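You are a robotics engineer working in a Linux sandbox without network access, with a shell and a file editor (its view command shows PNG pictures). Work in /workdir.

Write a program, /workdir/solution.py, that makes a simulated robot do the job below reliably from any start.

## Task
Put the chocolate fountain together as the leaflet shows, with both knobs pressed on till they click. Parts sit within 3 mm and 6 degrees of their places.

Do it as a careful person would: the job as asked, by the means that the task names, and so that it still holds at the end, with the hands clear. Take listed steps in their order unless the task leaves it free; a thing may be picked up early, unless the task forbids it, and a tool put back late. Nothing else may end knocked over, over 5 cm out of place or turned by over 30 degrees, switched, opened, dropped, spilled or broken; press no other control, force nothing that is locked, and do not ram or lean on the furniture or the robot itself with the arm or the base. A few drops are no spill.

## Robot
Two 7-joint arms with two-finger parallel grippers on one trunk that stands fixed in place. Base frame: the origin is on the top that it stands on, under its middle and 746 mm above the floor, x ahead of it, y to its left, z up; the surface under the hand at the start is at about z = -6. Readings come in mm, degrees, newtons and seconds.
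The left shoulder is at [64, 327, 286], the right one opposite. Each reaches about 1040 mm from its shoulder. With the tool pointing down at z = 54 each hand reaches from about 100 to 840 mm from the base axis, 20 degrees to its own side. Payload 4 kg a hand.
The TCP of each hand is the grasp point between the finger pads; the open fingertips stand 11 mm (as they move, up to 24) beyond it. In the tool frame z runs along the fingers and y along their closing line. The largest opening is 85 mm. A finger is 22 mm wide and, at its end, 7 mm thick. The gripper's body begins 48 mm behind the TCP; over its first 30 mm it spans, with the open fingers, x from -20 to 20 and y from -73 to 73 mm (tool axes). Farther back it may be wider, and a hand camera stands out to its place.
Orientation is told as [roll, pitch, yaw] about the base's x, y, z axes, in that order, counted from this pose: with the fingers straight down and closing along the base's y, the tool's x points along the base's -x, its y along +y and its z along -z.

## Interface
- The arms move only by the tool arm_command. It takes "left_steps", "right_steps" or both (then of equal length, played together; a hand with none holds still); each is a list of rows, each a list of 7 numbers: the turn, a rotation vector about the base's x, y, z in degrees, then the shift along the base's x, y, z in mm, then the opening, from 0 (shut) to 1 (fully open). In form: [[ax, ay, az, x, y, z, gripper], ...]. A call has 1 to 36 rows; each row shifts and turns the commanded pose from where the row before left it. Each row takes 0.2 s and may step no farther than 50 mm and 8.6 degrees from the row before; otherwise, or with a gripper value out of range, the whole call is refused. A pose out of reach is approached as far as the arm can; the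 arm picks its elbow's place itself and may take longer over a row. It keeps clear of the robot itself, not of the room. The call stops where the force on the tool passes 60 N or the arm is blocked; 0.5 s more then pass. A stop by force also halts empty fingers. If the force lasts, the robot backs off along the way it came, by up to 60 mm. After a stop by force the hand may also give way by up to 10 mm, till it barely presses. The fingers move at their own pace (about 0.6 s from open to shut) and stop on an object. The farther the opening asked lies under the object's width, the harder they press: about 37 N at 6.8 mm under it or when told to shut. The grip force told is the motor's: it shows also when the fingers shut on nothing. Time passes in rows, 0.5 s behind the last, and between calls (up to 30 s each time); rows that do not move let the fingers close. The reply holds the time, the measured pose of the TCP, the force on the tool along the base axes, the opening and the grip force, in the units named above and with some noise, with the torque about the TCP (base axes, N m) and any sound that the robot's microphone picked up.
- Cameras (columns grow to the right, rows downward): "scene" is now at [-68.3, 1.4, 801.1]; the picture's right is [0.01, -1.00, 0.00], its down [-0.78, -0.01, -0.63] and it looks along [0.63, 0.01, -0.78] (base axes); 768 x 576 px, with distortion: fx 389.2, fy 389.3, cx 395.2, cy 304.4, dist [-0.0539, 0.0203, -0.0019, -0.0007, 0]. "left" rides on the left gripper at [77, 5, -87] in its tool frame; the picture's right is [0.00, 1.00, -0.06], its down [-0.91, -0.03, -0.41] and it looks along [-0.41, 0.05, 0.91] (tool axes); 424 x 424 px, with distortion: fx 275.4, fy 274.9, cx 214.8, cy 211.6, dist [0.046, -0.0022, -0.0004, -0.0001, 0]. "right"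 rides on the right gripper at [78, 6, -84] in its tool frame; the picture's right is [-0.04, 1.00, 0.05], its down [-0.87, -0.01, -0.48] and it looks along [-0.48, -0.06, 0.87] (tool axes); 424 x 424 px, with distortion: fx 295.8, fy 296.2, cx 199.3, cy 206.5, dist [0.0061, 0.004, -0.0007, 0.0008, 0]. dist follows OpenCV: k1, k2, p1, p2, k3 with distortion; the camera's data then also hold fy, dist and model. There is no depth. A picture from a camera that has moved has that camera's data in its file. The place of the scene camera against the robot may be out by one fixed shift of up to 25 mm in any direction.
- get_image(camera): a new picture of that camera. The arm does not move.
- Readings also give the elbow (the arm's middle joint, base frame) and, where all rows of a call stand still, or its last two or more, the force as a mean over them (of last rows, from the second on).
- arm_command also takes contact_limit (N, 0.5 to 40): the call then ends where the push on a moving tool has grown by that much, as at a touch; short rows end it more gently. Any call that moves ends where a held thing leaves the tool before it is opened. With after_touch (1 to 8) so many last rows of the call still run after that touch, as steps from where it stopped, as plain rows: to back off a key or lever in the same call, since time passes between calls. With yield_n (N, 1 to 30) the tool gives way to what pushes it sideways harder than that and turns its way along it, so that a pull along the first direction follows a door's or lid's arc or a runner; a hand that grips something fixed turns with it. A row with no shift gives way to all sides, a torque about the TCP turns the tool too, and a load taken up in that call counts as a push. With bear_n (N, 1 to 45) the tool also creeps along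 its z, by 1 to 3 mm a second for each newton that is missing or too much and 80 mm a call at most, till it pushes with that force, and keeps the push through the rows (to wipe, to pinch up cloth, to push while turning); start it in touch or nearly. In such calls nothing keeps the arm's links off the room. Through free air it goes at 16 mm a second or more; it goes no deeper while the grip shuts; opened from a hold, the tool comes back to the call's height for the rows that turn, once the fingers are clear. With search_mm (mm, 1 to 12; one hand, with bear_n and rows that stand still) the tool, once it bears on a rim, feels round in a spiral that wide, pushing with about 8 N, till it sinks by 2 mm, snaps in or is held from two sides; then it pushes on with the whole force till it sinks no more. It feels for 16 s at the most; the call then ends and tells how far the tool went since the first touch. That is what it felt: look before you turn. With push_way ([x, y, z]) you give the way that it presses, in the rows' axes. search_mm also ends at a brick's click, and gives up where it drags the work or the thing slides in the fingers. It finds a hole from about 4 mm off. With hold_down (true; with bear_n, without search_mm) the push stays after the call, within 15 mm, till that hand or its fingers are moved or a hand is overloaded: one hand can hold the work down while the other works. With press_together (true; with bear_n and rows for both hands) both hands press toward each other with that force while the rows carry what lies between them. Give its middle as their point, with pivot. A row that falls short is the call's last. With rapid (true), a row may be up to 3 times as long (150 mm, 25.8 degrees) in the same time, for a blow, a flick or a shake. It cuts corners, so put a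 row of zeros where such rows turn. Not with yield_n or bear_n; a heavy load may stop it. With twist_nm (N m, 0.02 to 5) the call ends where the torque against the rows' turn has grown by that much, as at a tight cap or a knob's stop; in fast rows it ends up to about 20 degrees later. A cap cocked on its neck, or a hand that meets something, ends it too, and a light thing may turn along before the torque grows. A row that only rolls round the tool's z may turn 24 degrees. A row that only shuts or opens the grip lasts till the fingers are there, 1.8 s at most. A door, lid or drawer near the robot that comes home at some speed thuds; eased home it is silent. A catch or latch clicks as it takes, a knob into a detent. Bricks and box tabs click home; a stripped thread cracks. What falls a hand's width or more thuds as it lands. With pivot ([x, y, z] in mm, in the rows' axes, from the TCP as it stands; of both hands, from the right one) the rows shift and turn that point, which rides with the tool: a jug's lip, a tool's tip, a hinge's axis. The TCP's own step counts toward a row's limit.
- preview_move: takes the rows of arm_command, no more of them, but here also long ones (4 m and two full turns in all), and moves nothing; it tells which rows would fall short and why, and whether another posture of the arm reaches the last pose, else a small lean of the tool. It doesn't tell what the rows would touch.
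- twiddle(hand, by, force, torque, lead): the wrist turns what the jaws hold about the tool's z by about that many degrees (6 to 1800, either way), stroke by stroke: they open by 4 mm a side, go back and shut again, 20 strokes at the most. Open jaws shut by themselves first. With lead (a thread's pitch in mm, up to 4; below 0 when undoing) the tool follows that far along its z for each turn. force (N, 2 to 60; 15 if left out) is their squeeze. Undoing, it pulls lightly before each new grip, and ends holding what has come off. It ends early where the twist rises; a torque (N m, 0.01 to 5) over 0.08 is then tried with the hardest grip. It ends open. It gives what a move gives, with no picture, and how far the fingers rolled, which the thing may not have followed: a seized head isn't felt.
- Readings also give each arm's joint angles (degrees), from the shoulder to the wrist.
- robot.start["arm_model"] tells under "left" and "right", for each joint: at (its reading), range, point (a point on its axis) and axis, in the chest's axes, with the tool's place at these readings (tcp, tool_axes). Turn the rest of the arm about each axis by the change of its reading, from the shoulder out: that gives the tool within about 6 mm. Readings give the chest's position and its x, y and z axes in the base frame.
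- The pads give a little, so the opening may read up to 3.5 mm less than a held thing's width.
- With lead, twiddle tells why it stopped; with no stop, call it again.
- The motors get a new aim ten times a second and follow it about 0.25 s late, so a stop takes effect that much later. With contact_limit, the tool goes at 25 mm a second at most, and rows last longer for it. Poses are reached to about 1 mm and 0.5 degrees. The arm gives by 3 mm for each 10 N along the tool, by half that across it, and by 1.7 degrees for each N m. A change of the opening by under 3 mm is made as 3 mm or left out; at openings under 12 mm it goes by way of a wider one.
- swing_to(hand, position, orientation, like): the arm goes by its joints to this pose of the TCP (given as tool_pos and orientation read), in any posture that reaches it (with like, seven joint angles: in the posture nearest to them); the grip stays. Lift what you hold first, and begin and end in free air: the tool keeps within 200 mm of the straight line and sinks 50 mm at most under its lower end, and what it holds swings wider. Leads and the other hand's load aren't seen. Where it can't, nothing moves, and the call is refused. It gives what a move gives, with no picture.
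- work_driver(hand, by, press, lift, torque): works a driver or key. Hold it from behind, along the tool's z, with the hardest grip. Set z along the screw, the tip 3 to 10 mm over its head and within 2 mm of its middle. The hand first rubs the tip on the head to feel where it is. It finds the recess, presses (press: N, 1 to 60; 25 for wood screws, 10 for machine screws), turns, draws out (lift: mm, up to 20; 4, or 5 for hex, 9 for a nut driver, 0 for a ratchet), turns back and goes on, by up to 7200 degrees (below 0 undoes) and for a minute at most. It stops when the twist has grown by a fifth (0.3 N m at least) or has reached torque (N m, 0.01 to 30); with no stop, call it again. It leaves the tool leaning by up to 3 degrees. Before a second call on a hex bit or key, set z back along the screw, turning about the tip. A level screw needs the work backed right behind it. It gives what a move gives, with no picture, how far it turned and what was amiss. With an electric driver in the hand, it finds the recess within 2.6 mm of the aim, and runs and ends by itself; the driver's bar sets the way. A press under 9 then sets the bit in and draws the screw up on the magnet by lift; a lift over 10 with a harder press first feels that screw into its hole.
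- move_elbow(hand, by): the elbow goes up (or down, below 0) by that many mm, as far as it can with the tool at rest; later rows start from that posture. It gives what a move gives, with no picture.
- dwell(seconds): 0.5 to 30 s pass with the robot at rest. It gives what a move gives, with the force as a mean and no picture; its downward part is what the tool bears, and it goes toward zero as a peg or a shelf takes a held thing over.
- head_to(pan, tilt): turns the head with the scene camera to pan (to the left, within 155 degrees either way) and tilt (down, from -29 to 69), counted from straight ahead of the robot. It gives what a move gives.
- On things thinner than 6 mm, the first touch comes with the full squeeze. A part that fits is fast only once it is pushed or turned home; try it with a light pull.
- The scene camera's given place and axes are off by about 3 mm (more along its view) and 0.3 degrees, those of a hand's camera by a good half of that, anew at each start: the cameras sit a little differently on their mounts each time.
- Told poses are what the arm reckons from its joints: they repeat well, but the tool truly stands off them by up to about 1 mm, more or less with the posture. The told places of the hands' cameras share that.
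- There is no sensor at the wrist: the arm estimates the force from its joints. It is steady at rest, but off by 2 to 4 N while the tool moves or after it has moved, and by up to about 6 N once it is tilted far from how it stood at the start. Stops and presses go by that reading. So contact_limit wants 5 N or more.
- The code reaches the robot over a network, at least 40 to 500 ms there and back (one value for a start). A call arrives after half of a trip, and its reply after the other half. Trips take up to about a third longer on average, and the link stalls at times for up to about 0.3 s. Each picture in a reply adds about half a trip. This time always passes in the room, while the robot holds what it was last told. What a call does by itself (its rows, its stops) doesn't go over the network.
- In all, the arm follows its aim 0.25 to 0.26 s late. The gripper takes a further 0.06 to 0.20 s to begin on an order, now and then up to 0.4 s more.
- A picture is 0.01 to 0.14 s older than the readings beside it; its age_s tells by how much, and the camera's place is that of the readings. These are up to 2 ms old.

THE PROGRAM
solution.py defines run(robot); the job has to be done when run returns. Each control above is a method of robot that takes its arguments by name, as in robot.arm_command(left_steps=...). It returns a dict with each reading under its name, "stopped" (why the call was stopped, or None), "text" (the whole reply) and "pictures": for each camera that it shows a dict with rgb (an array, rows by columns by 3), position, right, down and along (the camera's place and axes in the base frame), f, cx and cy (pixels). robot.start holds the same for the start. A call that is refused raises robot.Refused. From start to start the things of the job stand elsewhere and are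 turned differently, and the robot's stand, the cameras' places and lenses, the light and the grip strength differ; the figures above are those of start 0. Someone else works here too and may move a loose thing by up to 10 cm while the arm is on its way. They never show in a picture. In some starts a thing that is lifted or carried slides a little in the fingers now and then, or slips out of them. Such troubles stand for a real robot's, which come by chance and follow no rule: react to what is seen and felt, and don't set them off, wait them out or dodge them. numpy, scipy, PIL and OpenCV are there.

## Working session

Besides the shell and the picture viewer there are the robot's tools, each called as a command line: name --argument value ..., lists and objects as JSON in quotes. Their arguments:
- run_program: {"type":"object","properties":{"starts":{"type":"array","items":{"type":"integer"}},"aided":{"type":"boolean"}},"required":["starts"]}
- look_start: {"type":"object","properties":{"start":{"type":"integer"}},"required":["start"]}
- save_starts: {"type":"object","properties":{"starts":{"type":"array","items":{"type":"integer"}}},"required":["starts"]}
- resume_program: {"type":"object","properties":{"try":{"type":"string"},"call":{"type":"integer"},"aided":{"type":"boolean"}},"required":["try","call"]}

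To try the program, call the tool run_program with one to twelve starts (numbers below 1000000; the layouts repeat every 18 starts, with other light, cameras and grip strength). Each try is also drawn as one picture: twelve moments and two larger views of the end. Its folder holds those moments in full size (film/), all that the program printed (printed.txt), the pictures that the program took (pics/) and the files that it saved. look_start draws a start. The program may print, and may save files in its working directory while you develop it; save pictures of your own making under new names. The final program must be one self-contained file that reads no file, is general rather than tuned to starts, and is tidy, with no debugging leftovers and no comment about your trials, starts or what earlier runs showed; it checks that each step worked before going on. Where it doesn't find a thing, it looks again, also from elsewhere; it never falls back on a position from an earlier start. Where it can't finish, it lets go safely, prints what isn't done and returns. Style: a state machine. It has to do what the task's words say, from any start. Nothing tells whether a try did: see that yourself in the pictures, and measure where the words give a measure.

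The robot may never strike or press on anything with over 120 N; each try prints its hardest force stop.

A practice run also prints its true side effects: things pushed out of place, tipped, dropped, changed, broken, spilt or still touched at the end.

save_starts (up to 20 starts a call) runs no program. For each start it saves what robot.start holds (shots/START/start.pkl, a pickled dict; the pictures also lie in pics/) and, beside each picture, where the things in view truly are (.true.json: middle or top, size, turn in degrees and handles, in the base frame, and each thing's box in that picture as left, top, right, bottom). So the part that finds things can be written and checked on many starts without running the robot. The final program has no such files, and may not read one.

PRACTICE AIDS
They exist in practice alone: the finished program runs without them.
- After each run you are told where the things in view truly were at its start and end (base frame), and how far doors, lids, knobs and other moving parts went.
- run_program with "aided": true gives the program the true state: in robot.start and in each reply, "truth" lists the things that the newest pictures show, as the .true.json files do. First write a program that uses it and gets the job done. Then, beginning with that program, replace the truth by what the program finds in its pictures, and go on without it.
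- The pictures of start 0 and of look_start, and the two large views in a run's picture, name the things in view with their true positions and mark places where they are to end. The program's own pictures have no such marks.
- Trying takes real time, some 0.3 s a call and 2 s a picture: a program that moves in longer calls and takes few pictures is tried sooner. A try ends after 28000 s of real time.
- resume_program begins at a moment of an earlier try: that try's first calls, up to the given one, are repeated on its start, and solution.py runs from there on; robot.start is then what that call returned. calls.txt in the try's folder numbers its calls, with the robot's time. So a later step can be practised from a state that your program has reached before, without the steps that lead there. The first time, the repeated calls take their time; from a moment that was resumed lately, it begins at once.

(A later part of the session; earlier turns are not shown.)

run_program --starts '[55,56,57,58,59,60,61,62,63,64,65,66]' --aided true

```text
start 55: the program ran to its end; ended at 1248 s after 553 calls; force stops 0; side effects: none; picture: runs/013_start55/film.png
truly, at the start (base frame, mm): seal ring middle [600.0, 251.0, 8.0]; auger middle [479.0, 111.0, 82.0], turned 85.0 degrees; tower tube middle [711.0, 34.0, 35.0], turned 64.0 degrees; large fountain tier middle [485.0, -364.0, 23.0], turned -148.0 degrees; tower tube middle [761.0, -106.0, 11.0], turned -90.0 degrees; medium fountain tier middle [663.0, -444.0, 23.0], turned -46.0 degrees; tower tube middle [390.0, 169.0, 11.0], turned -98.0 degrees; small fountain tier middle [701.0, -236.0, 23.0], turned -119.0 degrees; fountain crown middle [488.0, -485.0, 18.0], turned -8.0 degrees;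 heat knob middle [711.0, 200.0, 14.0], turned -20.0 degrees; motor knob middle [696.0, 256.0, 14.0], turned 87.0 degrees; chocolate fountain leaflet middle [267.0, -161.0, 120.0], turned 89.0 degrees; chocolate fountain base middle [546.0, -107.0, 50.0], turned 87.0 degrees; fountain work board middle [564.0, -134.0, 6.0], turned 87.0 degrees
truly, at the end (base frame, mm): large fountain tier middle [545.0, -143.0, 104.0], turned -152.0 degrees; tower tube middle [545.0, -143.0, 205.0], turned -95.0 degrees; medium fountain tier middle [544.0, -143.0, 157.0], turned -56.0 degrees; small fountain tier middle [545.0, -143.0, 209.0], turned -109.0 degrees; fountain crown middle [545.0, -143.0, 241.0], turned 32.0 degrees; heat knob middle [522.0, -6.0, 53.0], turned 11.0 degrees; motor knob middle [580.0, -9.0, 53.0], turned 58.0 degrees; chocolate fountain leaflet middle [267.0, -161.0, 120.0], turned 89.0 degrees
The fountain is put together, and both knobs have clicked.

start 56: the program ran to its end; ended at 1132 s after 553 calls; force stops 0; side effects: none; picture: runs/013_start56/film.png
truly, at the start (base frame, mm): seal ring middle [683.0, 378.0, 9.0]; auger middle [431.0, 199.0, 84.0], turned -170.0 degrees; tower tube middle [690.0, 97.0, 36.0], turned -100.0 degrees; large fountain tier middle [473.0, -247.0, 25.0], turned -52.0 degrees; tower tube middle [428.0, 345.0, 36.0], turned 89.0 degrees; medium fountain tier middle [650.0, -342.0, 25.0], turned -122.0 degrees; tower tube middle [596.0, 250.0, 36.0], turned -177.0 degrees; small fountain tier middle [721.0, -205.0, 20.0], turned -153.0 degrees; fountain crown middle [432.0, -407.0, 19.0], turned 99.0 degrees; heat knob middle [491.0, 316.0, 15.0], turned -28.0 degrees; motor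 knob middle [612.0, 395.0, 15.0], turned -133.0 degrees; chocolate fountain leaflet middle [257.0, -18.0, 125.0], turned 86.0 degrees; chocolate fountain base middle [529.0, 12.0, 51.0], turned 90.0 degrees; fountain work board middle [549.0, -15.0, 7.0], turned 90.0 degrees
truly, at the end (base frame, mm): large fountain tier middle [529.0, -25.0, 107.0], turned -52.0 degrees; tower tube middle [529.0, -25.0, 210.0], turned -71.0 degrees; medium fountain tier middle [529.0, -26.0, 161.0], turned -72.0 degrees; small fountain tier middle [529.0, -25.0, 214.0], turned 95.0 degrees; fountain crown middle [529.0, -25.0, 247.0], turned 148.0 degrees; heat knob middle [498.0, 114.0, 55.0], turned -48.0 degrees; motor knob middle [558.0, 114.0, 55.0], turned -163.0 degrees
The fountain is put together, and both knobs have clicked.

start 57: the program ran to its end; ended at 951 s after 524 calls; force stops 0; side effects: none; picture: runs/013_start57/film.png
truly, at the start (base frame, mm): seal ring middle [494.0, 375.0, 12.0]; auger middle [426.0, 208.0, 84.0], turned 150.0 degrees; tower tube middle [737.0, 339.0, 14.0], turned 78.0 degrees; large fountain tier middle [555.0, -208.0, 26.0], turned -7.0 degrees; tower tube middle [656.0, 109.0, 38.0], turned 95.0 degrees; medium fountain tier middle [568.0, -373.0, 26.0], turned 154.0 degrees; tower tube middle [413.0, 283.0, 38.0], turned 164.0 degrees; small fountain tier middle [665.0, -13.0, 26.0], turned 3.0 degrees; fountain crown middle [385.0, -383.0, 21.0], turned -104.0 degrees; heat knob middle [560.0, 182.0, 17.0], turned -175.0 degrees; motor knob middle [560.0, 382.0, 17.0], turned 31.0 degrees; chocolate fountain leaflet middle [237.0, 29.0, 132.0], turned 95.0 degrees; chocolate fountain base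 middle [511.0, 19.0, 52.0], turned 88.0 degrees; fountain work board middle [529.0, -8.0, 9.0], turned 88.0 degrees
truly, at the end (base frame, mm): tower tube middle [510.0, -17.0, 205.0], turned -95.0 degrees; large fountain tier middle [509.0, -17.0, 106.0], turned -7.0 degrees; medium fountain tier middle [510.0, -17.0, 157.0], turned 173.0 degrees; small fountain tier middle [510.0, -16.0, 209.0], turned 13.0 degrees; fountain crown middle [510.0, -17.0, 240.0], turned -14.0 degrees; heat knob middle [485.0, 118.0, 55.0], turned 145.0 degrees; motor knob middle [543.0, 116.0, 55.0], turned 1.0 degrees
The fountain is put together, and both knobs have clicked.

start 58: the program ran to its end; ended at 936 s after 385 calls; force stops 0; side effects: none; picture: runs/013_start58/film.png
truly, at the start (base frame, mm): seal ring middle [553.0, 387.0, 12.0]; auger middle [523.0, 196.0, 88.0], turned -26.0 degrees; tower tube middle [636.0, 201.0, 40.0], turned 5.0 degrees; large fountain tier middle [528.0, -230.0, 28.0], turned 54.0 degrees; tower tube middle [514.0, 279.0, 40.0], turned 22.0 degrees; medium fountain tier middle [728.0, -197.0, 28.0], turned -106.0 degrees; tower tube middle [746.0, 128.0, 40.0], turned -40.0 degrees; small fountain tier middle [753.0, -49.0, 28.0], turned 63.0 degrees; fountain crown middle [476.0, -352.0, 22.0], turned 45.0 degrees; heat knob middle [740.0, 298.0, 18.0], turned -148.0 degrees; motor knob middle [606.0, 307.0, 18.0], turned 167.0 degrees; chocolate fountain leaflet middle [317.0, -2.0, 121.0], turned 95.0 degrees; chocolate fountain base middle [591.0, 13.0, 55.0], turned 89.0 degrees; fountain work board middle [611.0, -15.0, 10.0], turned 89.0 degrees
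truly, at the end (base frame, mm): auger middle [591.0, -24.0, 163.0], turned -39.0 degrees; tower tube middle [590.0, -25.0, 160.0], turned 6.0 degrees; large fountain tier middle [590.0, -25.0, 110.0], turned 55.0 degrees; tower tube middle [514.0, 279.0, 40.0], turned 22.0 degrees; medium fountain tier middle [663.0, -303.0, 28.0], turned 104.0 degrees; small fountain tier middle [753.0, -49.0, 28.0], turned 63.0 degrees; fountain crown middle [476.0, -352.0, 22.0], turned 45.0 degrees; heat knob middle [740.0, 298.0, 18.0], turned -148.0 degrees; motor knob middle [606.0, 307.0, 18.0], turned 167.0 degrees
Not done: medium tier, tube, small tier, crown, heat knob, motor knob (the medium tier had to be set aside).

start 59: the program ran to its end; ended at 1427 s after 633 calls; force stops 0; side effects: none; picture: runs/013_start59/film.png
truly, at the start (base frame, mm): seal ring middle [654.0, 307.0, 7.0]; auger middle [469.0, 243.0, 77.0], turned 115.0 degrees; tower tube middle [748.0, 423.0, 20.0], turned 144.0 degrees; large fountain tier middle [496.0, -326.0, 22.0], turned -44.0 degrees; tower tube middle [387.0, 309.0, 9.0], turned 96.0 degrees; medium fountain tier middle [655.0, -347.0, 22.0], turned 164.0 degrees; tower tube middle [599.0, 340.0, 33.0], turned -162.0 degrees; small fountain tier middle [718.0, -65.0, 22.0], turned 129.0 degrees; fountain crown middle [744.0, -191.0, 10.0], turned 150.0 degrees; heat knob middle [605.0, 278.0, 12.0], turned 175.0 degrees; motor knob middle [640.0, 439.0, -1.0], turned -142.0 degrees; chocolate fountain leaflet middle [315.0, 3.0, 128.0], turned 87.0 degrees; chocolate fountain base middle [569.0, 59.0, 47.0], turned 90.0 degrees; fountain work board middle [587.0, 33.0, 5.0], turned 90.0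 degrees
truly, at the end (base frame, mm): seal ring middle [570.0, 25.0, 63.0]; large fountain tier middle [569.0, 23.0, 99.0], turned -14.0 degrees; tower tube middle [569.0, 23.0, 195.0], turned 95.0 degrees; medium fountain tier middle [570.0, 24.0, 149.0], turned 154.0 degrees; tower tube middle [569.0, 23.0, 145.0], turned -173.0 degrees; small fountain tier middle [570.0, 24.0, 199.0], turned 138.0 degrees; fountain crown middle [569.0, 24.0, 229.0], turned -178.0 degrees; heat knob middle [542.0, 154.0, 50.0], turned 135.0 degrees; motor knob middle [597.0, 153.0, 50.0], turned -172.0 degrees
The fountain is put together, and both knobs have clicked.

start 60: the program ran to its end; ended at 1512 s after 688 calls; force stops 0; side effects: fountain heat is still touched; picture: runs/013_start60/film.png
truly, at the start (base frame, mm): seal ring middle [692.0, 170.0, 13.0]; auger middle [449.0, 192.0, 84.0], turned -100.0 degrees; tower tube middle [423.0, 256.0, 39.0], turned -82.0 degrees; large fountain tier middle [498.0, -223.0, 28.0], turned -62.0 degrees; tower tube middle [692.0, 58.0, 39.0], turned 156.0 degrees; medium fountain tier middle [673.0, -333.0, 28.0], turned 164.0 degrees; tower tube middle [472.0, 333.0, 39.0], turned -66.0 degrees; small fountain tier middle [697.0, -226.0, 28.0], turned 148.0 degrees; fountain crown middle [503.0, -364.0, 23.0], turned 8.0 degrees; heat knob middle [546.0, 251.0, 18.0], turned 144.0 degrees; motor knob middle [417.0, 361.0, 18.0], turned 87.0 degrees; chocolate fountain leaflet middle [244.0, 38.0, 134.0], turned 84.0 degrees; chocolate fountain base middle [541.0, 15.0, 53.0], turned 91.0 degrees; fountain work board middle [560.0, -10.0, 11.0], turned 91.0 degrees
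truly, at the end (base frame, mm): tower tube middle [541.0, -19.0, 202.0], turned -112.0 degrees; large fountain tier middle [542.0, -19.0, 105.0], turned -83.0 degrees; medium fountain tier middle [542.0, -21.0, 155.0], turned 122.0 degrees; small fountain tier middle [541.0, -20.0, 205.0], turned 72.0 degrees; fountain crown middle [541.0, -20.0, 236.0], turned 48.0 degrees; heat knob middle [553.0, 300.0, 115.0], turned -45.0 degrees; motor knob middle [417.0, 361.0, 18.0], turned 87.0 degrees; chocolate fountain base middle [541.0, 15.0, 53.0], turned 91.0 degrees; fountain work board middle [560.0, -10.0, 11.0], turned 91.0 degrees; chocolate fountain leaflet middle [244.0, 38.0, 134.0], turned 84.0 degrees
t):
  File "solution.py", line 1864, in run
    try: Job(_Rec(robot)).run()
         ~~~~~~~~~~~~~~~~~~~~^^
  File "solution.py", line 1374, in run
    state = state()
  File "solution.py", line 1849, in g
    if self.link.readings['clock']>1500 or t>900: raise RuntimeError('debug guard')
                                                  ^^^^^^^^^^^^^^^^^^^^^^^^^^^^^^^^^
RuntimeError: debug guard

start 61: the program ran to its end; ended at 1056 s after 524 calls; force stops 0; side effects: none; picture: runs/013_start61/film.png
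truly, at the start (base frame, mm): seal ring middle [693.0, 352.0, 14.0]; auger middle [487.0, 217.0, 88.0], turned 29.0 degrees; tower tube middle [689.0, 59.0, 41.0], turned 1.0 degrees; large fountain tier middle [455.0, -215.0, 29.0], turned -93.0 degrees; tower tube middle [592.0, 213.0, 41.0], turned -35.0 degrees; medium fountain tier middle [658.0, -324.0, 29.0], turned 1.0 degrees; tower tube middle [536.0, 375.0, 41.0], turned 130.0 degrees; small fountain tier middle [664.0, -149.0, 29.0], turned -169.0 degrees; fountain crown middle [563.0, -355.0, 23.0], turned 5.0 degrees; heat knob middle [592.0, 354.0, 19.0], turned -12.0 degrees; motor knob middle [433.0, 377.0, 19.0], turned -111.0 degrees; chocolate fountain leaflet middle [259.0, 88.0, 134.0], turned 87.0 degrees; chocolate fountain base middle [529.0, 35.0, 55.0], turned 85.0 degrees; fountain work board middle [547.0, 6.0, 11.0], turned 85.0 degrees
truly, at the end (base frame, mm): large fountain tier middle [526.0, -2.0, 110.0], turned -93.0 degrees; medium fountain tier middle [526.0, -2.0, 163.0], turned 101.0 degrees; tower tube middle [527.0, -2.0, 212.0], turned 110.0 degrees; small fountain tier middle [526.0, -2.0, 216.0], turned -148.0 degrees; fountain crown middle [527.0, -2.0, 248.0], turned -15.0 degrees; heat knob middle [508.0, 137.0, 59.0], turned -42.0 degrees; motor knob middle [567.0, 132.0, 59.0], turned -141.0 degrees
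The fountain is put together, and both knobs have clicked.

start 62: the program ran to its end; ended at 1506 s after 622 calls; force stops 0; side effects: none; picture: runs/013_start62/film.png
truly, at the start (base frame, mm): seal ring middle [605.0, 397.0, 16.0]; auger middle [422.0, 257.0, 89.0], turned 70.0 degrees; tower tube middle [515.0, 277.0, 42.0], turned -77.0 degrees; large fountain tier middle [520.0, -178.0, 31.0], turned 105.0 degrees; tower tube middle [546.0, 333.0, 42.0], turned 83.0 degrees; medium fountain tier middle [710.0, -277.0, 31.0], turned 134.0 degrees; tower tube middle [408.0, 322.0, 42.0], turned -30.0 degrees; small fountain tier middle [682.0, -125.0, 31.0], turned 18.0 degrees; fountain crown middle [430.0, -330.0, 26.0], turned -177.0 degrees; heat knob middle [658.0, 100.0, 21.0], turned 99.0 degrees; motor knob middle [412.0, 393.0, 21.0], turned 101.0 degrees; chocolate fountain leaflet middle [254.0, -29.0, 130.0], turned 87.0 degrees; chocolate fountain base middle [531.0, 59.0, 57.0], turned 93.0 degrees; fountain work board middle [552.0, 34.0, 13.0], turned 93.0 degrees
truly, at the end (base frame, mm): large fountain tier middle [534.0, 24.0, 111.0], turned 105.0 degrees; medium fountain tier middle [535.0, 24.0, 163.0], turned 174.0 degrees; tower tube middle [534.0, 24.0, 211.0], turned 32.0 degrees; small fountain tier middle [534.0, 24.0, 215.0], turned -16.0 degrees; fountain crown middle [534.0, 24.0, 246.0], turned -17.0 degrees; heat knob middle [497.0, 156.0, 60.0], turned 99.0 degrees; motor knob middle [412.0, 393.0, 21.0], turned 101.0 degrees; chocolate fountain base middle [531.0, 59.0, 57.0], turned 93.0 degrees; fountain work board middle [552.0, 34.0, 13.0], turned 93.0 degrees; chocolate fountain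 leaflet middle [254.0, -29.0, 130.0], turned 87.0 degrees
t):
  File "solution.py", line 1864, in run
    try: Job(_Rec(robot)).run()
         ~~~~~~~~~~~~~~~~~~~~^^
  File "solution.py", line 1374, in run
    state = state()
  File "solution.py", line 1849, in g
    if self.link.readings['clock']>1500 or t>900: raise RuntimeError('debug guard')
                                                  ^^^^^^^^^^^^^^^^^^^^^^^^^^^^^^^^^
RuntimeError: debug guard

start 63: the program ran to its end; ended at 1002 s after 504 calls; force stops 0; side effects: none; picture: runs/013_start63/film.png
truly, at the start (base frame, mm): seal ring middle [634.0, 400.0, 15.0]; auger middle [470.0, 228.0, 89.0], turned 89.0 degrees; tower tube middle [674.0, 280.0, 42.0], turned -82.0 degrees; large fountain tier middle [427.0, -233.0, 30.0], turned 31.0 degrees; tower tube middle [717.0, 391.0, 42.0], turned 92.0 degrees; medium fountain tier middle [597.0, -372.0, 30.0], turned 128.0 degrees; tower tube middle [690.0, 72.0, 42.0], turned 65.0 degrees; small fountain tier middle [660.0, -232.0, 30.0], turned -32.0 degrees; fountain crown middle [557.0, -161.0, 25.0], turned -39.0 degrees; heat knob middle [573.0, 338.0, 20.0], turned 24.0 degrees; motor knob middle [598.0, 296.0, 20.0], turned -48.0 degrees; chocolate fountain base middle [528.0, 41.0, 57.0], turned 83.0 degrees; chocolate fountain leaflet middle [239.0, -35.0, 124.0], turned 87.0 degrees; fountain work board middle [544.0, 12.0, 13.0], turned 83.0 degrees
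truly, at the end (base frame, mm): large fountain tier middle [523.0, 5.0, 112.0], turned 31.0 degrees; tower tube middle [524.0, 4.0, 214.0], turned 52.0 degrees; medium fountain tier middle [523.0, 4.0, 165.0], turned 109.0 degrees; small fountain tier middle [524.0, 4.0, 218.0], turned -2.0 degrees; fountain crown middle [524.0, 4.0, 250.0], turned -19.0 degrees; heat knob middle [511.0, 145.0, 60.0], turned 5.0 degrees; motor knob middle [569.0, 138.0, 60.0], turned -98.0 degrees
The fountain is put together, and both knobs have clicked.

start 64: the program ran to its end; ended at 1315 s after 686 calls; force stops 0; side effects: none; picture: runs/013_start64/film.png
truly, at the start (base frame, mm): seal ring middle [553.0, 242.0, 13.0]; auger middle [445.0, 132.0, 85.0], turned 150.0 degrees; tower tube middle [448.0, 226.0, 39.0], turned 55.0 degrees; large fountain tier middle [472.0, -315.0, 28.0], turned 112.0 degrees; tower tube middle [612.0, 144.0, 39.0], turned -70.0 degrees; medium fountain tier middle [610.0, -486.0, 28.0], turned 54.0 degrees; tower tube middle [669.0, 187.0, 39.0], turned -63.0 degrees; small fountain tier middle [666.0, -305.0, 28.0], turned 152.0 degrees; fountain crown middle [410.0, -473.0, 22.0], turned 28.0 degrees; heat knob middle [697.0, 262.0, 18.0], turned -98.0 degrees; motor knob middle [645.0, 270.0, 18.0], turned -98.0 degrees; chocolate fountain leaflet middle [271.0, -182.0, 126.0], turned 85.0 degrees; chocolate fountain base middle [533.0, -82.0, 53.0], turned 87.0 degrees; fountain work board middle [551.0, -109.0, 10.0], turned 87.0 degrees
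truly, at the end (base frame, mm): tower tube middle [531.0, -118.0, 207.0], turned -44.0 degrees; large fountain tier middle [531.0, -118.0, 107.0], turned 101.0 degrees; medium fountain tier middle [532.0, -118.0, 159.0], turned 93.0 degrees; small fountain tier middle [532.0, -118.0, 211.0], turned 167.0 degrees; fountain crown middle [532.0, -118.0, 242.0], turned 47.0 degrees; heat knob middle [510.0, 18.0, 57.0], turned -159.0 degrees; motor knob middle [567.0, 15.0, 57.0], turned -158.0 degrees; chocolate fountain leaflet middle [271.0, -182.0, 126.0], turned 85.0 degrees
The fountain is put together, and both knobs have clicked.

start 65: the program ran to its end; ended at 1351 s after 561 calls; force stops 0; side effects: none; picture: runs/013_start65/film.png
truly, at the start (base frame, mm): seal ring middle [451.0, 208.0, 11.0]; auger middle [488.0, 126.0, 86.0], turned 6.0 degrees; tower tube middle [723.0, -2.0, 41.0], turned 161.0 degrees; large fountain tier middle [532.0, -303.0, 30.0], turned 174.0 degrees; tower tube middle [622.0, 180.0, 41.0], turned 94.0 degrees; medium fountain tier middle [608.0, -418.0, 30.0], turned 54.0 degrees; tower tube middle [733.0, 271.0, 41.0], turned -31.0 degrees; small fountain tier middle [752.0, -255.0, 25.0], turned 15.0 degrees; fountain crown middle [479.0, -419.0, 24.0], turned -88.0 degrees; heat knob middle [506.0, 305.0, 20.0], turned -88.0 degrees; motor knob middle [715.0, -181.0, 20.0], turned 148.0 degrees; chocolate fountain leaflet middle [305.0, -140.0, 135.0], turned 90.0 degrees; chocolate fountain base middle [575.0, -48.0, 55.0], turned 89.0 degrees; fountain work board middle [594.0, -74.0, 12.0], turned 89.0 degrees
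truly, at the end (base frame, mm): seal ring middle [577.0, -83.0, 72.0]; tower tube middle [574.0, -83.0, 156.0], turned 178.0 degrees; large fountain tier middle [574.0, -84.0, 108.0], turned 175.0 degrees; tower tube middle [574.0, -83.0, 207.0], turned 74.0 degrees; medium fountain tier middle [575.0, -83.0, 160.0], turned 63.0 degrees; small fountain tier middle [574.0, -84.0, 211.0], turned 4.0 degrees; fountain crown middle [574.0, -83.0, 242.0], turned -47.0 degrees; heat knob middle [550.0, 50.0, 58.0], turned -115.0 degrees; motor knob middle [606.0, 49.0, 58.0], turned 168.0 degrees; chocolate fountain leaflet middle [305.0, -140.0, 135.0], turned 90.0 degrees
The fountain is put together, and both knobs have clicked.

start 66: the program ran to its end; ended at 1402 s after 531 calls; force stops 0; side effects: none; picture: runs/013_start66/film.png
truly, at the start (base frame, mm): seal ring middle [519.0, 320.0, 12.0]; auger middle [542.0, 190.0, 83.0], turned 50.0 degrees; tower tube middle [836.0, 317.0, 14.0], turned -89.0 degrees; large fountain tier middle [536.0, -228.0, 27.0], turned -6.0 degrees; tower tube middle [661.0, 291.0, 38.0], turned 37.0 degrees; medium fountain tier middle [575.0, -440.0, 27.0], turned 177.0 degrees; tower tube middle [596.0, 202.0, 38.0], turned -105.0 degrees; small fountain tier middle [708.0, -250.0, 27.0], turned -119.0 degrees; fountain crown middle [448.0, -388.0, 21.0], turned 16.0 degrees; heat knob middle [748.0, 267.0, 17.0], turned 94.0 degrees; motor knob middle [744.0, 88.0, 17.0], turned 86.0 degrees; chocolate fountain leaflet middle [313.0, 58.0, 127.0], turned 99.0 degrees; chocolate fountain base middle [592.0, -26.0, 52.0], turned 85.0 degrees; fountain work board middle [609.0, -54.0, 10.0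], turned 85.0 degrees
truly, at the end (base frame, mm): auger middle [589.0, -62.0, 155.0], turned 33.0 degrees; tower tube middle [835.0, 330.0, 15.0], turned -87.0 degrees; large fountain tier middle [589.0, -62.0, 105.0], turned -6.0 degrees; medium fountain tier middle [589.0, -62.0, 156.0], turned 158.0 degrees; tower tube middle [589.0, -62.0, 152.0], turned -104.0 degrees; small fountain tier middle [708.0, -250.0, 27.0], turned -119.0 degrees; fountain crown middle [448.0, -388.0, 21.0], turned 16.0 degrees; heat knob middle [748.0, 267.0, 17.0], turned 94.0 degrees; motor knob middle [744.0, 88.0, 17.0], turned 86.0 degrees
Not done: tube, small tier, crown, heat knob, motor knob (the tube is nowhere to be seen).
```

```bash
cd /workdir && ls runs | tail -20 && wc -l src/*.py dev/*.py
```

```text
011_start14
011_start2
011_start3
011_start6
011_start7
011_start9
012_start43
012_start54
013_start55
013_start56
013_start57
013_start58
013_start59
013_start60
013_start61
013_start62
013_start63
013_start64
013_start65
013_start66
    14 src/a_head.py
   247 src/b_geom.py
   128 src/c_model.py
   173 src/d_view.py
   100 src/e_find.py
   270 src/e_zbench.py
   255 src/f_arm.py
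   158 src/g_plan.py
   473 src/h_job.py
    36 dev/collect.py
    51 dev/debug.py
     8 dev/ed.py
    31 dev/events.py
     8 dev/exp.py
    44 dev/kin0.py
    11 dev/lib.py
    24 dev/mini.py
    32 dev/offline.py
    81 dev/prof.py
    32 dev/rec.py
    26 dev/rect.py
    32 dev/replay.py
    13 dev/sheet.py
  2247 total
```

```bash
cd /workdir && cat src/a_head.py src/b_geom.py src/c_model.py src/d_view.py
```

```text
"""Puts the chocolate fountain together, step by step as its leaflet shows.

Lengths are in mm, angles in degrees and forces in N, all in the robot's base frame.
"""
import collections
import functools
import itertools
import re

import cv2
import numpy as np
from scipy.spatial import ConvexHull
from scipy.spatial.transform import Rotation

# ------------------------------------------------------------------ geometry

UP = np.array([0.0, 0.0, 1.0])


def unit(v):
    v = np.asarray(v, float)
    return v / np.maximum(norm(v), 1e-12)[..., None]


def norm(v):
    return np.sqrt(np.einsum("...i,...i", v, v))


def turn(rotvec):
    """Rotation matrix of a rotation vector in degrees."""
    return Rotation.from_rotvec(np.array(rotvec, float), degrees=True).as_matrix()


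def rotvec_of(matrix):
    return Rotation.from_matrix(matrix).as_rotvec(degrees=True)


def angle_between(a, b):
    return np.degrees(np.arccos(np.clip(np.sum(unit(a) * unit(b), axis=-1), -1, 1)))


def turn_onto(a, b):
    """The smallest rotation that takes direction a to direction b."""
    axis = np.cross(a, b)
    if norm(axis) < 1e-9:
        axis = np.cross(a, [0.6, 0.8, 0.0])
    return turn(unit(axis) * angle_between(a, b))


def heading(degrees):
    return np.array([np.cos(np.radians(degrees)), np.sin(np.radians(degrees)), 0.0])


def bearing(v):
    return float(np.degrees(np.arctan2(v[1], v[0])))


class Pose:
    """A rigid placement: rotation R, then shift p."""

    def __init__(self, p=(0, 0, 0), R=None):
        self.p = np.array(p, float)
        self.R = np.eye(3) if R is None else R

    def __matmul__(self, other):
        return Pose(self.R @ other.p + self.p, self.R @ other.R)

    def __call__(self, points):
        return np.asarray(points, float) @ self.R.T + self.p

    def local(self, points):
        return (np.asarray(points, float) - self.p) @ self.R

    def inverse(self):
        return Pose(-self.p @ self.R, self.R.T)

    def moved(self, shift):
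        return Pose(self.p + shift, self.R)

    def turned(self, R, about):
        return Pose(R @ (self.p - about) + about, R @ self.R)

    @property
    def axis(self):
        return self.R[:, 2]


class Revolved:
    """A solid of revolution about z, from its counter-clockwise (radius, height) profile."""

    def __init__(self, profile, scale=1.0):
        self.a = np.array(profile, float) * scale
        self.along = np.roll(self.a, -1, axis=0) - self.a
        self.length = norm(self.along)
        self.normal = self.along[:, ::-1] * [1, -1] / self.length[:, None]
        self.real = self.a[:, 0] + self.along[:, 0] / 2 > 0
        self.sharp = np.sum(self.normal * np.roll(self.normal, 1, axis=0), axis=1) < 0.88
        self.radius, self.height = self.a.max(axis=0)
        self.middle = UP * (self.height + self.a[:, 1].min()) / 2
        self.reach = norm(self.a - [0, self.middle[2]]).max()

    def filled(self):
        """The solid with its hollows filled."""
        corners = np.concatenate([self.a, [(0, self.a[:, 1].min()), (0, self.height)]])
        return Revolved(corners[ConvexHull(corners).vertices])

    def distance(self, points):
        """Signed distance of the points from the solid."""
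        q = np.stack([norm(points[:, :2]), points[:, 2]], axis=1)[:, None] - self.a[self.real]
        along = self.along[self.real]
        t = np.clip(np.sum(q * along, axis=2) / self.length[self.real] ** 2, 0, 1)
        nearest = norm(q - t[..., None] * along).min(axis=1)
        spans = (q[..., 1] >= 0) != (q[..., 1] >= along[:, 1])
        outward = (q[..., 1] * along[:, 0] - q[..., 0] * along[:, 1]) * along[:, 1] > 0
        return np.where(np.sum(spans & outward, axis=1) % 2, -nearest, nearest)

    def hides(self, points, eye):
        """Which of the points the solid hides from the eye."""
        ray = unit(eye - points)
        a, along, (nr, nz) = self.a[self.real], self.along[self.real], self.normal[self.real].T
        k = nr * a[:, 0] + nz * (a[:, 1] - points[:, 2:])
        m = nz * ray[:, 2:]
        qa = nr ** 2 * np.sum(ray[:, :2] ** 2, axis=1)[:, None] - m ** 2
        qb = nr ** 2 * np.sum(ray[:, :2] * points[:, :2], axis=1)[:, None] + k * m
        qc = nr ** 2 * np.sum(points[:, :2] ** 2, axis=1)[:, None] - k ** 2
        disc = qb ** 2 - qa * qc
        hidden = np.zeros(len(points), bool)
        for root in (np.sqrt(np.abs(disc)), -np.sqrt(np.abs(disc))):
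            t = (root - qb) / np.where(np.abs(qa) < 1e-9, 1e-9, qa)
            hit = points[:, None] + t[..., None] * ray[:, None]
            r, z = norm(hit[..., :2]) - a[:, 0], hit[..., 2] - a[:, 1]
            share = (r * along[:, 0] + z * along[:, 1]) / self.length[self.real] ** 2
            on_face = (np.abs(r * nr + z * nz) < 1e-2) & (share > 0) & (share < 1)
            hidden |= np.any((disc > -1e-6) & (t > 0.3) & (t < norm(eye - points)[:, None]) & on_face, axis=1)
        return hidden

    def outline(self, eye, spacing):
        """Points and tangents of the rims and silhouettes that show from the eye."""
        rims = np.flatnonzero(self.a[:, 0] > 0)
        counts = np.maximum(10, 2 * np.pi * self.a[rims, 0] / spacing).astype(int)
        index = np.repeat(rims, counts)
        phi = np.concatenate([np.arange(n) * 2 * np.pi / n for n in counts])
        c, s, (r, z) = np.cos(phi), np.sin(phi), self.a[index].T
        sight = np.stack([eye[0] * c + eye[1] * s - r, eye[2] - z], axis=1)
        faces = [np.sum(sight * self.normal[i], axis=1) > 0 for i in (index, index - 1)]
        keep = (faces[0] != faces[1]) | (self.sharp[index] & faces[0])
        points = [np.stack([r * c, r * s, z], axis=1)[keep]]
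        tangents = [np.stack([-s, c, 0 * c], axis=1)[keep]]

        walls = np.flatnonzero(self.real & (self.normal[:, 0] > 0.05) & (self.length > spacing))
        if len(walls):
            counts = (self.length[walls] / spacing).astype(int)
            index = np.repeat(walls, counts)
            share = np.concatenate([(np.arange(n) + 0.5) / n for n in counts])
            r, z = (self.a[index] + share[:, None] * self.along[index]).T
            nr, nz = self.normal[index].T
            cosine = (nr * r + nz * (z - eye[2])) / (nr * max(norm(eye[:2]), 1e-6))
            keep = np.abs(cosine) < 1
            for side in (1, -1):
                phi = np.arctan2(eye[1], eye[0]) + side * np.arccos(np.clip(cosine, -1, 1))
                c, s = np.cos(phi), np.sin(phi)
                points.append(np.stack([r * c, r * s, z], axis=1)[keep])
                tangents.append(np.stack([-nz * c, -nz * s, nr], axis=1)[keep])
        points, tangents = np.concatenate(points), np.concatenate(tangents)
        seen = ~self.hides(points, eye)
        return points[seen], tangents[seen]

    @functools.lru_cache(maxsize=None)
    def skin(self, spacing):
        """Points spread over the outward faces."""
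        rings = [self.a[i] + self.along[i] * t
                 for i in np.flatnonzero(self.real & (self.normal[:, 0] > -0.05))
                 for t in np.arange(0, 1, min(1.0, spacing / self.length[i]))]
        return np.array([[r * np.cos(phi), r * np.sin(phi), z] for r, z in rings
                         for phi in np.linspace(0, 2 * np.pi, int(2 * np.pi * r / spacing) + 1, endpoint=False)])


class Block:
    """A box between two corners."""

    def __init__(self, low, high, scale=1.0):
        self.low, self.high = np.minimum(low, high) * scale, np.maximum(low, high) * scale
        self.middle = (self.low + self.high) / 2
        self.reach = norm(self.high - self.middle)

    def distance(self, points):
        beyond = np.abs(points - self.middle) - (self.high - self.middle)
        return norm(np.maximum(beyond, 0)) + np.minimum(beyond.max(axis=-1), 0)

    def hides(self, points, eye):
        ray = eye - points + 1e-9
        first, second = (self.low - points) / ray, (self.high - points) / ray
        enter, leave = np.minimum(first, second).max(axis=1), np.maximum(first, second).min(axis=1)
        return (enter < leave) & (leave > 0.004) & (enter < 1)

    def outline(self, eye, spacing):
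        corners = np.array(list(itertools.product(*zip(self.low, self.high))))
        edges = [pair for pair in itertools.combinations(corners, 2) if np.sum(pair[0] != pair[1]) == 1]
        points, tangents = Wire(edges).outline(eye, spacing)
        seen = ~self.hides(points, eye)
        return points[seen], tangents[seen]


class Wire:
    """Edges given as polylines."""

    def __init__(self, lines, scale=1.0):
        lines = [np.array(line, float) * scale for line in lines]
        self.start = np.concatenate([line[:-1] for line in lines])
        self.step = np.concatenate([np.diff(line, axis=0) for line in lines])
        self.middle = self.start.mean(axis=0)
        self.reach = norm(self.start - self.middle).max()

    def outline(self, eye, spacing):
        ends = np.cumsum(norm(self.step))
        at = np.arange(spacing / 2, ends[-1], spacing)
        i = np.searchsorted(ends, at)
        tangents = unit(self.step[i])
        return self.start[i] + self.step[i] - tangents * (ends[i] - at)[:, None], tangents


class Body:
    """A shape at a pose."""

    def __init__(self, shape, pose):
        self.shape, self.pose = shape, pose

    @property
    def middle(self):
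        return self.pose(self.shape.middle)

    def distance(self, points, cap=40.0):
        """Signed distances of the points, exact below the cap."""
        result = np.maximum(norm(points - self.middle) - self.shape.reach, cap)
        near = result <= cap
        if near.any():
            result[near] = self.shape.distance(self.pose.local(points[near]))
        return result

    def hides(self, points, eye):
        ray, offset = unit(points - eye), self.middle - eye
        hidden = offset @ offset - (ray @ offset) ** 2 < self.shape.reach ** 2
        if hidden.any():
            hidden[hidden] = self.shape.hides(self.pose.local(points[hidden]), self.pose.local(eye))
        return hidden


def as_balls(points, radius=0.0):
    return np.concatenate([points, np.full(points.shape[:-1] + (1,), radius)], axis=-1)


def gaps(balls, bodies):
    """For each set of balls, its least distance from the bodies."""
    flat = balls.reshape(-1, 4)
    least = np.full(len(flat), 60.0)
    for body in bodies:
        least = np.minimum(least, body.distance(flat[:, :3], flat[:, 3] + 40) - flat[:, 3])
    return least.reshape(balls.shape[:-1]).min(axis=-1)


# ------------------------------------------------------------------- shapes
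# Shapes at full size; their common scale is measured at every start. The fountain's frame has its
# origin under the bowl's middle, with y toward the knob panel.

SCALES = (0.9, 0.93, 0.96, 0.99, 1.02)
BOWL = [(0, 0), (83.2, 0), (77.6, 51.8), (68, 52), (68, 56.5), (103.1, 85.5), (99.9, 88.2), (66.1, 59.8),
        (15.5, 59.8), (15.5, 75), (4, 75), (4, 91), (0, 91)]
PANEL = ((-65, 50, 0), (65, 180, 40))
DISCS = [(-30, 140, 40.2), (30, 140, 40.2)]
DISC_RADIUS = 17.6
SHAFT = [(0, 0), (2.6, 0), (2.6, 10.3), (0, 10.3)]
BOARD = ((-130, -410, -14), (170, 430, 0))


def circle(centre, radius):
    return [np.add(centre, radius * heading(a)) for a in range(0, 361, 10)]


def tier_profile(radius, knee):
    return [(radius - 2, 0), (radius, 0), knee, (23, 23.4), (23, 38), (15.7, 38), (15.7, 20), (21, 20),
            (knee[0] - 2, knee[1] - 2)]


class Auger(Revolved):
    """Its envelope is what may be touched; hub, shaft and coil are what is seen."""

    ENVELOPE = [(0, 0), (10.3, 0), (10.3, 153), (5.2, 153), (5.2, 158), (0, 158)]
    CORE = [(0, 0), (10.3, 0), (10.3, 18.5), (5.1, 18.5), (5.1, 158), (0, 158)]
    COIL_SPAN, COIL_RADIUS, PITCH, WIRE = (25, 153), 7.5, 14.5, 2.9

    def __init__(self, scale):
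        super().__init__(self.ENVELOPE, scale)
        self.core = Revolved(self.CORE, scale)
        z = np.arange(*self.COIL_SPAN, self.PITCH / 16)
        phi = 2 * np.pi * z / self.PITCH
        self.coil = np.stack([self.COIL_RADIUS * np.cos(phi), self.COIL_RADIUS * np.sin(phi), z], axis=1) * scale
        self.wire = self.WIRE * scale

    def outline(self, eye, spacing):
        points, tangents = self.core.outline(eye, spacing)
        stride = max(1, int(round(spacing / 2.5)))
        coil, way = self.coil[::stride], unit(np.gradient(self.coil, axis=0))[::stride]
        side = self.wire * unit(np.cross(way, eye - coil))
        points, tangents = np.concatenate([points, coil + side, coil - side]), np.concatenate([tangents, way, way])
        offset = self.coil - points[:, None]
        ahead = np.einsum("ijk,ik->ij", offset, unit(eye - points))
        behind_coil = (ahead > self.wire) & (np.sum(offset ** 2, axis=2) - ahead ** 2 < 0.9 * self.wire ** 2)
        seen = ~behind_coil.any(axis=1) & ~self.core.hides(points, eye)
        return points[seen], tangents[seen]


def part_shapes(scale):
    knob = [(0, 0), (13.1, 0), (13.1, 16), (12.7, 17.1), (11.8, 17.8), (0, 17.9)]
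    profiles = {
        "large tier": tier_profile(68, (54.9, 13)),
        "medium tier": tier_profile(54, (44.2, 14)),
        "small tier": tier_profile(40, (34.5, 15)),
        "tube": [(17, 0), (20.5, 0), (20.5, 36), (15.2, 36), (15.2, 62), (11.7, 62), (11.7, 11), (17, 11)],
        "crown": [(16.3, 0), (20.2, 0), (20.2, 15), (27, 26.5), (23.7, 26.6), (16.3, 15)],
        "seal ring": [(16, 0), (23, 0), (23, 6.5), (16, 6.5)],
        "heat knob": knob,
        "motor knob": knob,
    }
    return {**{kind: Revolved(profile, scale) for kind, profile in profiles.items()}, "auger": Auger(scale)}


# Bounds on a part's colour against the board's: logarithms of red over green, and of green over blue.
TINTS = {"seal ring": ((0.18, -1), (9, 9)), "heat knob": ((0.18, -1), (9, 9)),
         "motor knob": ((-9, -9), (0.02, -0.04)), "crown": ((-9, 0.15), (0.4, 9))}
STEEL_TINT = ((-9, -9), (0.18, 0.4))


def least_mark(kind):
    """How well the pictures must bear a part out."""
    return {"auger": 0.27, "seal ring": 0.3, "heat knob": 0.38, "tube": 0.38, "large tier": 0.5,
            "medium tier": 0.47}.get(kind, 0.42)


# The leaflet's stand, from the middle of its foot plate, with x the way it faces.
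LEAFLET_EDGES = [[(-58.5, -217, 273), (-58.5, 217, 273)],
                 [(30, -218, 2), (-100, -218, 2), (-100, 218, 2), (30, 218, 2)]]


def leaflet_bodies(pose, scale):
    sheet = pose @ Pose(np.array([99, 0, 0]) * scale, turn([0, -30, 0]))
    return [Body(Block((-4, -222, 0), (3, 222, 319), scale), sheet),
            Body(Block((-110, -150, 0), (0, 150, 270), scale), sheet),
            Body(Block((-100, -218, 0), (99, 218, 3), scale), pose)]


def tip_reach(width):
    """How far the fingertips stand beyond the TCP at an opening."""
    return np.sqrt(57.5 ** 2 - (width / 2 - 5.5) ** 2) - 33


def finger_blocks(width, grow=0.0):
    """Pads, finger backs and knuckles in the tool frame."""
    y, z = width / 2, tip_reach(width)
    spans = [((-11, y, z - 38), (11, y + 7, z)), ((-11, y + 5, z - 44), (11, y + 14, z - 6)),
             ((-19, y + 3, z - 60), (19, y + 33, z - 38))]
    return [Block((np.array(low) - grow) * [1, side, 1], (np.array(high) + grow) * [1, side, 1])
            for low, high in spans for side in (1, -1)]


def fill_with_balls(block, radius):
    """Rows of x, y, z and radius for balls that fill a block."""
    radius = min(radius, (block.high - block.low).min() / 2)
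    spans = [np.linspace(low + radius, high - radius, int(np.ceil((high - low - 2 * radius) / (1.6 * radius) - 1e-6)) + 1)
             for low, high in zip(block.low, block.high)]
    return [(*centre, radius) for centre in itertools.product(*spans)]


@functools.lru_cache(maxsize=None)
def hand_balls(width):
    """The gripper with its cameras and the wrist as balls in the tool frame."""
    fixed = [Block((-20, -35, -95), (20, 35, -48)), Block((-19, -72, -92), (19, 72, -52)),
             Block((-56, -20, -122), (-30, 20, -75)), Block((62, -22, -120), (104, 22, -76)),
             Block((36, -14, -128), (70, 14, -100)), Block((34, -47, -163), (90, 47, -135))]
    balls = [ball for block in finger_blocks(width) + fixed for ball in fill_with_balls(block, 13)]
    balls += [(0, 0, z, 42) for z in (-120, -150)] + [(0, 0, z, 47) for z in range(-190, -320, -40)]
    return np.array(balls)


def tool_axes(azimuth, tilt):
    """The tool leaning from straight down toward an azimuth, with its camera on the upper side."""
    return turn(UP * azimuth) @ turn([0, -tilt, 0]) @ np.diag([1.0, -1.0, -1.0])


# -------------------------------------------------------------------- seeing

def camera_pose(picture):
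    axes = np.array([picture["right"], picture["down"], picture["along"]], float).T
    return Pose(picture["position"], Rotation.from_matrix(axes).as_matrix())


class View:
    """One picture, undistorted, with its camera's pose and its edges."""

    BINS = 12

    def __init__(self, picture, name, mounts, blockers=()):
        self.name, self.mounts, self.blockers = name, mounts, list(blockers)
        self.told, self.shift = camera_pose(picture), np.zeros(3)
        self.f = np.array([picture["f"], picture.get("fy", picture["f"])], float)
        self.c = np.array([picture["cx"], picture["cy"]], float)
        lens = np.array([[self.f[0], 0, self.c[0]], [0, self.f[1], self.c[1]], [0, 0, 1]])
        rgb = np.asarray(picture["rgb"], np.float32)
        self.size = np.array(rgb.shape[1::-1])
        maps = cv2.initUndistortRectifyMap(lens, np.array(picture.get("dist", np.zeros(5)), float), None, lens,
                                           rgb.shape[1::-1], cv2.CV_32FC1)
        self.valid = (maps[0] > 2) & (maps[0] < self.size[0] - 3) & (maps[1] > 2) & (maps[1] < self.size[1] - 3)
        self.valid[[0, -1]] = self.valid[:, [0, -1]] = False
        self.rgb = cv2.GaussianBlur(cv2.remap(rgb, *maps, cv2.INTER_CUBIC, borderMode=cv2.BORDER_REPLICATE), (0, 0), 0.8)
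        tone = np.sqrt(np.maximum(self.rgb, 0) + 25)
        grey = tone.mean(axis=2, keepdims=True)
        tone = grey + 1.8 * (tone - grey)
        gx, gy = (cv2.Scharr(tone, -1, *order, scale=1 / 32) for order in ((1, 0), (0, 1)))
        self.tensor = np.stack([np.sum(a * b, axis=2) for a, b in ((gx, gx), (gx, gy), (gy, gy))], axis=2)
        self.faint = max(7 * float(np.median(self.tensor[..., 0] + self.tensor[..., 2])), 0.012)
        self.spread = {}

    @property
    def camera(self):
        return (self.told @ self.mounts[self.name]).moved(self.shift)

    def pixels(self, points, camera=None):
        local = (camera or self.camera).local(points)
        return local[..., :2] / np.maximum(local[..., 2:], 1.0) * self.f + self.c

    def cells(self, pixels):
        at = np.clip(np.rint(pixels), 0, self.size - 1).astype(int)
        return at[..., 1], at[..., 0]

    def shows(self, points, others=()):
        seen = self.valid[self.cells(self.pixels(points))]
        eye = self.camera.p
        for body in itertools.chain(self.blockers, others):
            seen &= ~body.hides(points, eye)
        return seen

    def tints(self, points, others):
        """For the points in sight, the logarithms of red over green and of green over blue."""
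        colours = self.rgb[self.cells(self.pixels(points[self.shows(points, others)]))]
        return -np.diff(np.log(np.maximum(colours, 0) + 6), axis=1)

    def brightness(self, points):
        return np.log(np.maximum(self.rgb[self.cells(self.pixels(points))], 0) + 10).mean(axis=-1)

    def striking(self):
        """Where the picture differs from its wider surroundings."""
        small = cv2.resize(np.uint8(self.rgb.clip(0, 255)), None, fx=0.25, fy=0.25, interpolation=cv2.INTER_AREA)
        surroundings = cv2.resize(cv2.medianBlur(small, 25), tuple(self.size))
        difference = norm(np.log((np.maximum(self.rgb, 0) + 20) / (surroundings + 20.0)))
        return cv2.dilate(np.uint8(difference > 0.25), np.ones((13, 13))) > 0

    def trace(self, body, others=(), step=2.5):
        """The body's visible outline: its points in the body's frame, their pixels and normals, the share in sight."""
        camera = self.camera
        spacing = step * norm(body.middle - camera.p) / self.f[0]
        local, tangents = body.shape.outline(body.pose.local(camera.p), spacing)
        seen = self.shows(body.pose(local), others)
        local, tangents = local[seen], tangents[seen]
        pixels = self.pixels(body.pose(local), camera)
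        way = unit(self.pixels(body.pose(local + 0.1 * tangents), camera) - pixels)
        return local, pixels, way[:, ::-1] * [1, -1], float(seen.mean()) if len(seen) else 0.0

    def across(self, pixels, normals, offsets):
        """Squared contrast across and along the outline, at offsets from it."""
        at = (pixels[:, None] + offsets[:, None] * normals[:, None]).astype(np.float32)
        xx, xy, yy = np.moveaxis(cv2.remap(self.tensor, at, None, cv2.INTER_CUBIC), 2, 0)
        nx, ny = normals[:, :1], normals[:, 1:]
        square = np.maximum(xx * nx * nx + 2 * xy * nx * ny + yy * ny * ny, 1e-9)
        return square, np.maximum(xx + yy - square, 0)

    def edges_near(self, pixels, normals, reach):
        """For each outline point the offset of the likeliest edge along its normal, and that edge's quality."""
        offsets = np.arange(-reach - 0.75, reach + 1, 0.75)
        square, stray = self.across(pixels, normals, offsets)
        quality = (square / (square + 8 * stray + self.faint))[:, 1:-1]
        level = np.log(square)
        left, mid, right = level[:, :-2], level[:, 1:-1], level[:, 2:]
        quality = quality * ((mid >= left) & (mid > right))
        where = offsets[1:-1] + 0.375 * (right - left) / np.maximum(2 * mid - left - right, 1e-6) * (quality > 0)
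        best = np.argmax(quality * square[:, 1:-1] ** 0.15 * np.exp(-(where / reach) ** 2), axis=1)
        rows = np.arange(len(best))
        return where[rows, best], quality[rows, best]

    def response(self, slack):
        """Edge quality for each direction, spread over some pixels."""
        if slack not in self.spread:
            xx, xy, yy = np.moveaxis(self.tensor, 2, 0)
            total = xx + yy
            crest = total >= 0.9 * cv2.GaussianBlur(total, (0, 0), 1.3)
            kernel = cv2.getStructuringElement(cv2.MORPH_ELLIPSE, (2 * slack + 1,) * 2)
            layers = []
            for nx, ny, _ in map(heading, np.arange(self.BINS) * 180 / self.BINS):
                square = xx * nx * nx + 2 * xy * nx * ny + yy * ny * ny
                quality = crest * square / (square + 8 * (total - square) + self.faint)
                layers.append(cv2.blur(cv2.dilate(np.uint8(255 * np.clip(quality, 0, 1)), kernel), (3, 3)))
            self.spread[slack] = np.array(layers) * self.valid
        return self.spread[slack]


def support(views, body, others=()):
    """How much of the body's visible outline lies on edges, and how many whole outlines' worth is in sight."""
    total, sight = 0.0, 1e-9
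    for view in views:
        _, pixels, normals, share = view.trace(body, others)
        if len(pixels) >= 8:
            where, quality = view.edges_near(pixels, normals, 2.25)
            total += share * np.mean(quality * np.exp(-(where / 1.7) ** 2))
            sight += share
    return total / sight, sight


def gleam(kind, tube, views, others):
    """The share of a lying tube's length along which it shows the bright streak of polished steel."""
    if kind != "tube" or abs(tube.pose.axis[2]) > 0.6:
        return 0.0
    along = np.linspace(0.06, 0.94, 9)
    centres = tube.pose(along[:, None] * tube.shape.height * UP)
    radii = tube.shape.radius * np.where(along < 0.58, 1, 0.74)
    found = [[False]]
    for view in views:
        side = unit(np.cross(tube.pose.axis, view.camera.p - tube.middle))
        light = view.brightness(centres + np.linspace(-0.9, 0.9, 9)[:, None, None] * radii[:, None] * side)
        found.append((light.max(axis=0) > light[[0, -1]].max(axis=0) + 0.25)[view.shows(centres, others)])
    return np.concatenate(found).mean()


def fit(views, bodies_at, spread, others=(), reaches=(4.5, 3, 3, 1.5, 1.5), camera_at=None, start=None):
    """The parameters, each expected within its spread of zero, whose bodies lie best on the pictures' edges."""
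    spread = np.asarray(spread, float)
    x = np.zeros(len(spread)) if start is None else np.array(start, float)
    camera_at = camera_at or (lambda view, _: view.camera)
    nudges = np.diag(spread * 1e-3)
    for reach in reaches:
        bodies = bodies_at(x)
        nudged = [bodies_at(x + nudge) for nudge in nudges]
        lhs, rhs = np.eye(len(x)), -x / spread
        for view in views:
            camera = camera_at(view, x)
            cameras = [camera_at(view, x + nudge) for nudge in nudges]
            for i, body in enumerate(bodies):
                rest = [b for b in bodies if b is not body and not isinstance(b.shape, Wire)]
                local, _, normals, _ = view.trace(body, [*others, *rest])
                if len(local) < 5:
                    continue
                pixels = view.pixels(body.pose(local), camera)
                where, quality = view.edges_near(pixels, normals, reach)
                moved = [view.pixels(b[i].pose(local * b[i].shape.reach / body.shape.reach), c)
                         for b, c in zip(nudged, cameras)]
                slopes = 1e3 * np.sum((np.array(moved) - pixels) * normals, axis=2).T
                weight = quality ** 2 / (1 + (2.5 * where / reach) ** 2) / max(1.0, reach / 1.5) ** 2
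                lhs += slopes.T @ (slopes * weight[:, None])
                rhs += slopes.T @ (weight * where)
        x = x + np.linalg.solve(lhs, rhs) * spread
    return x
```

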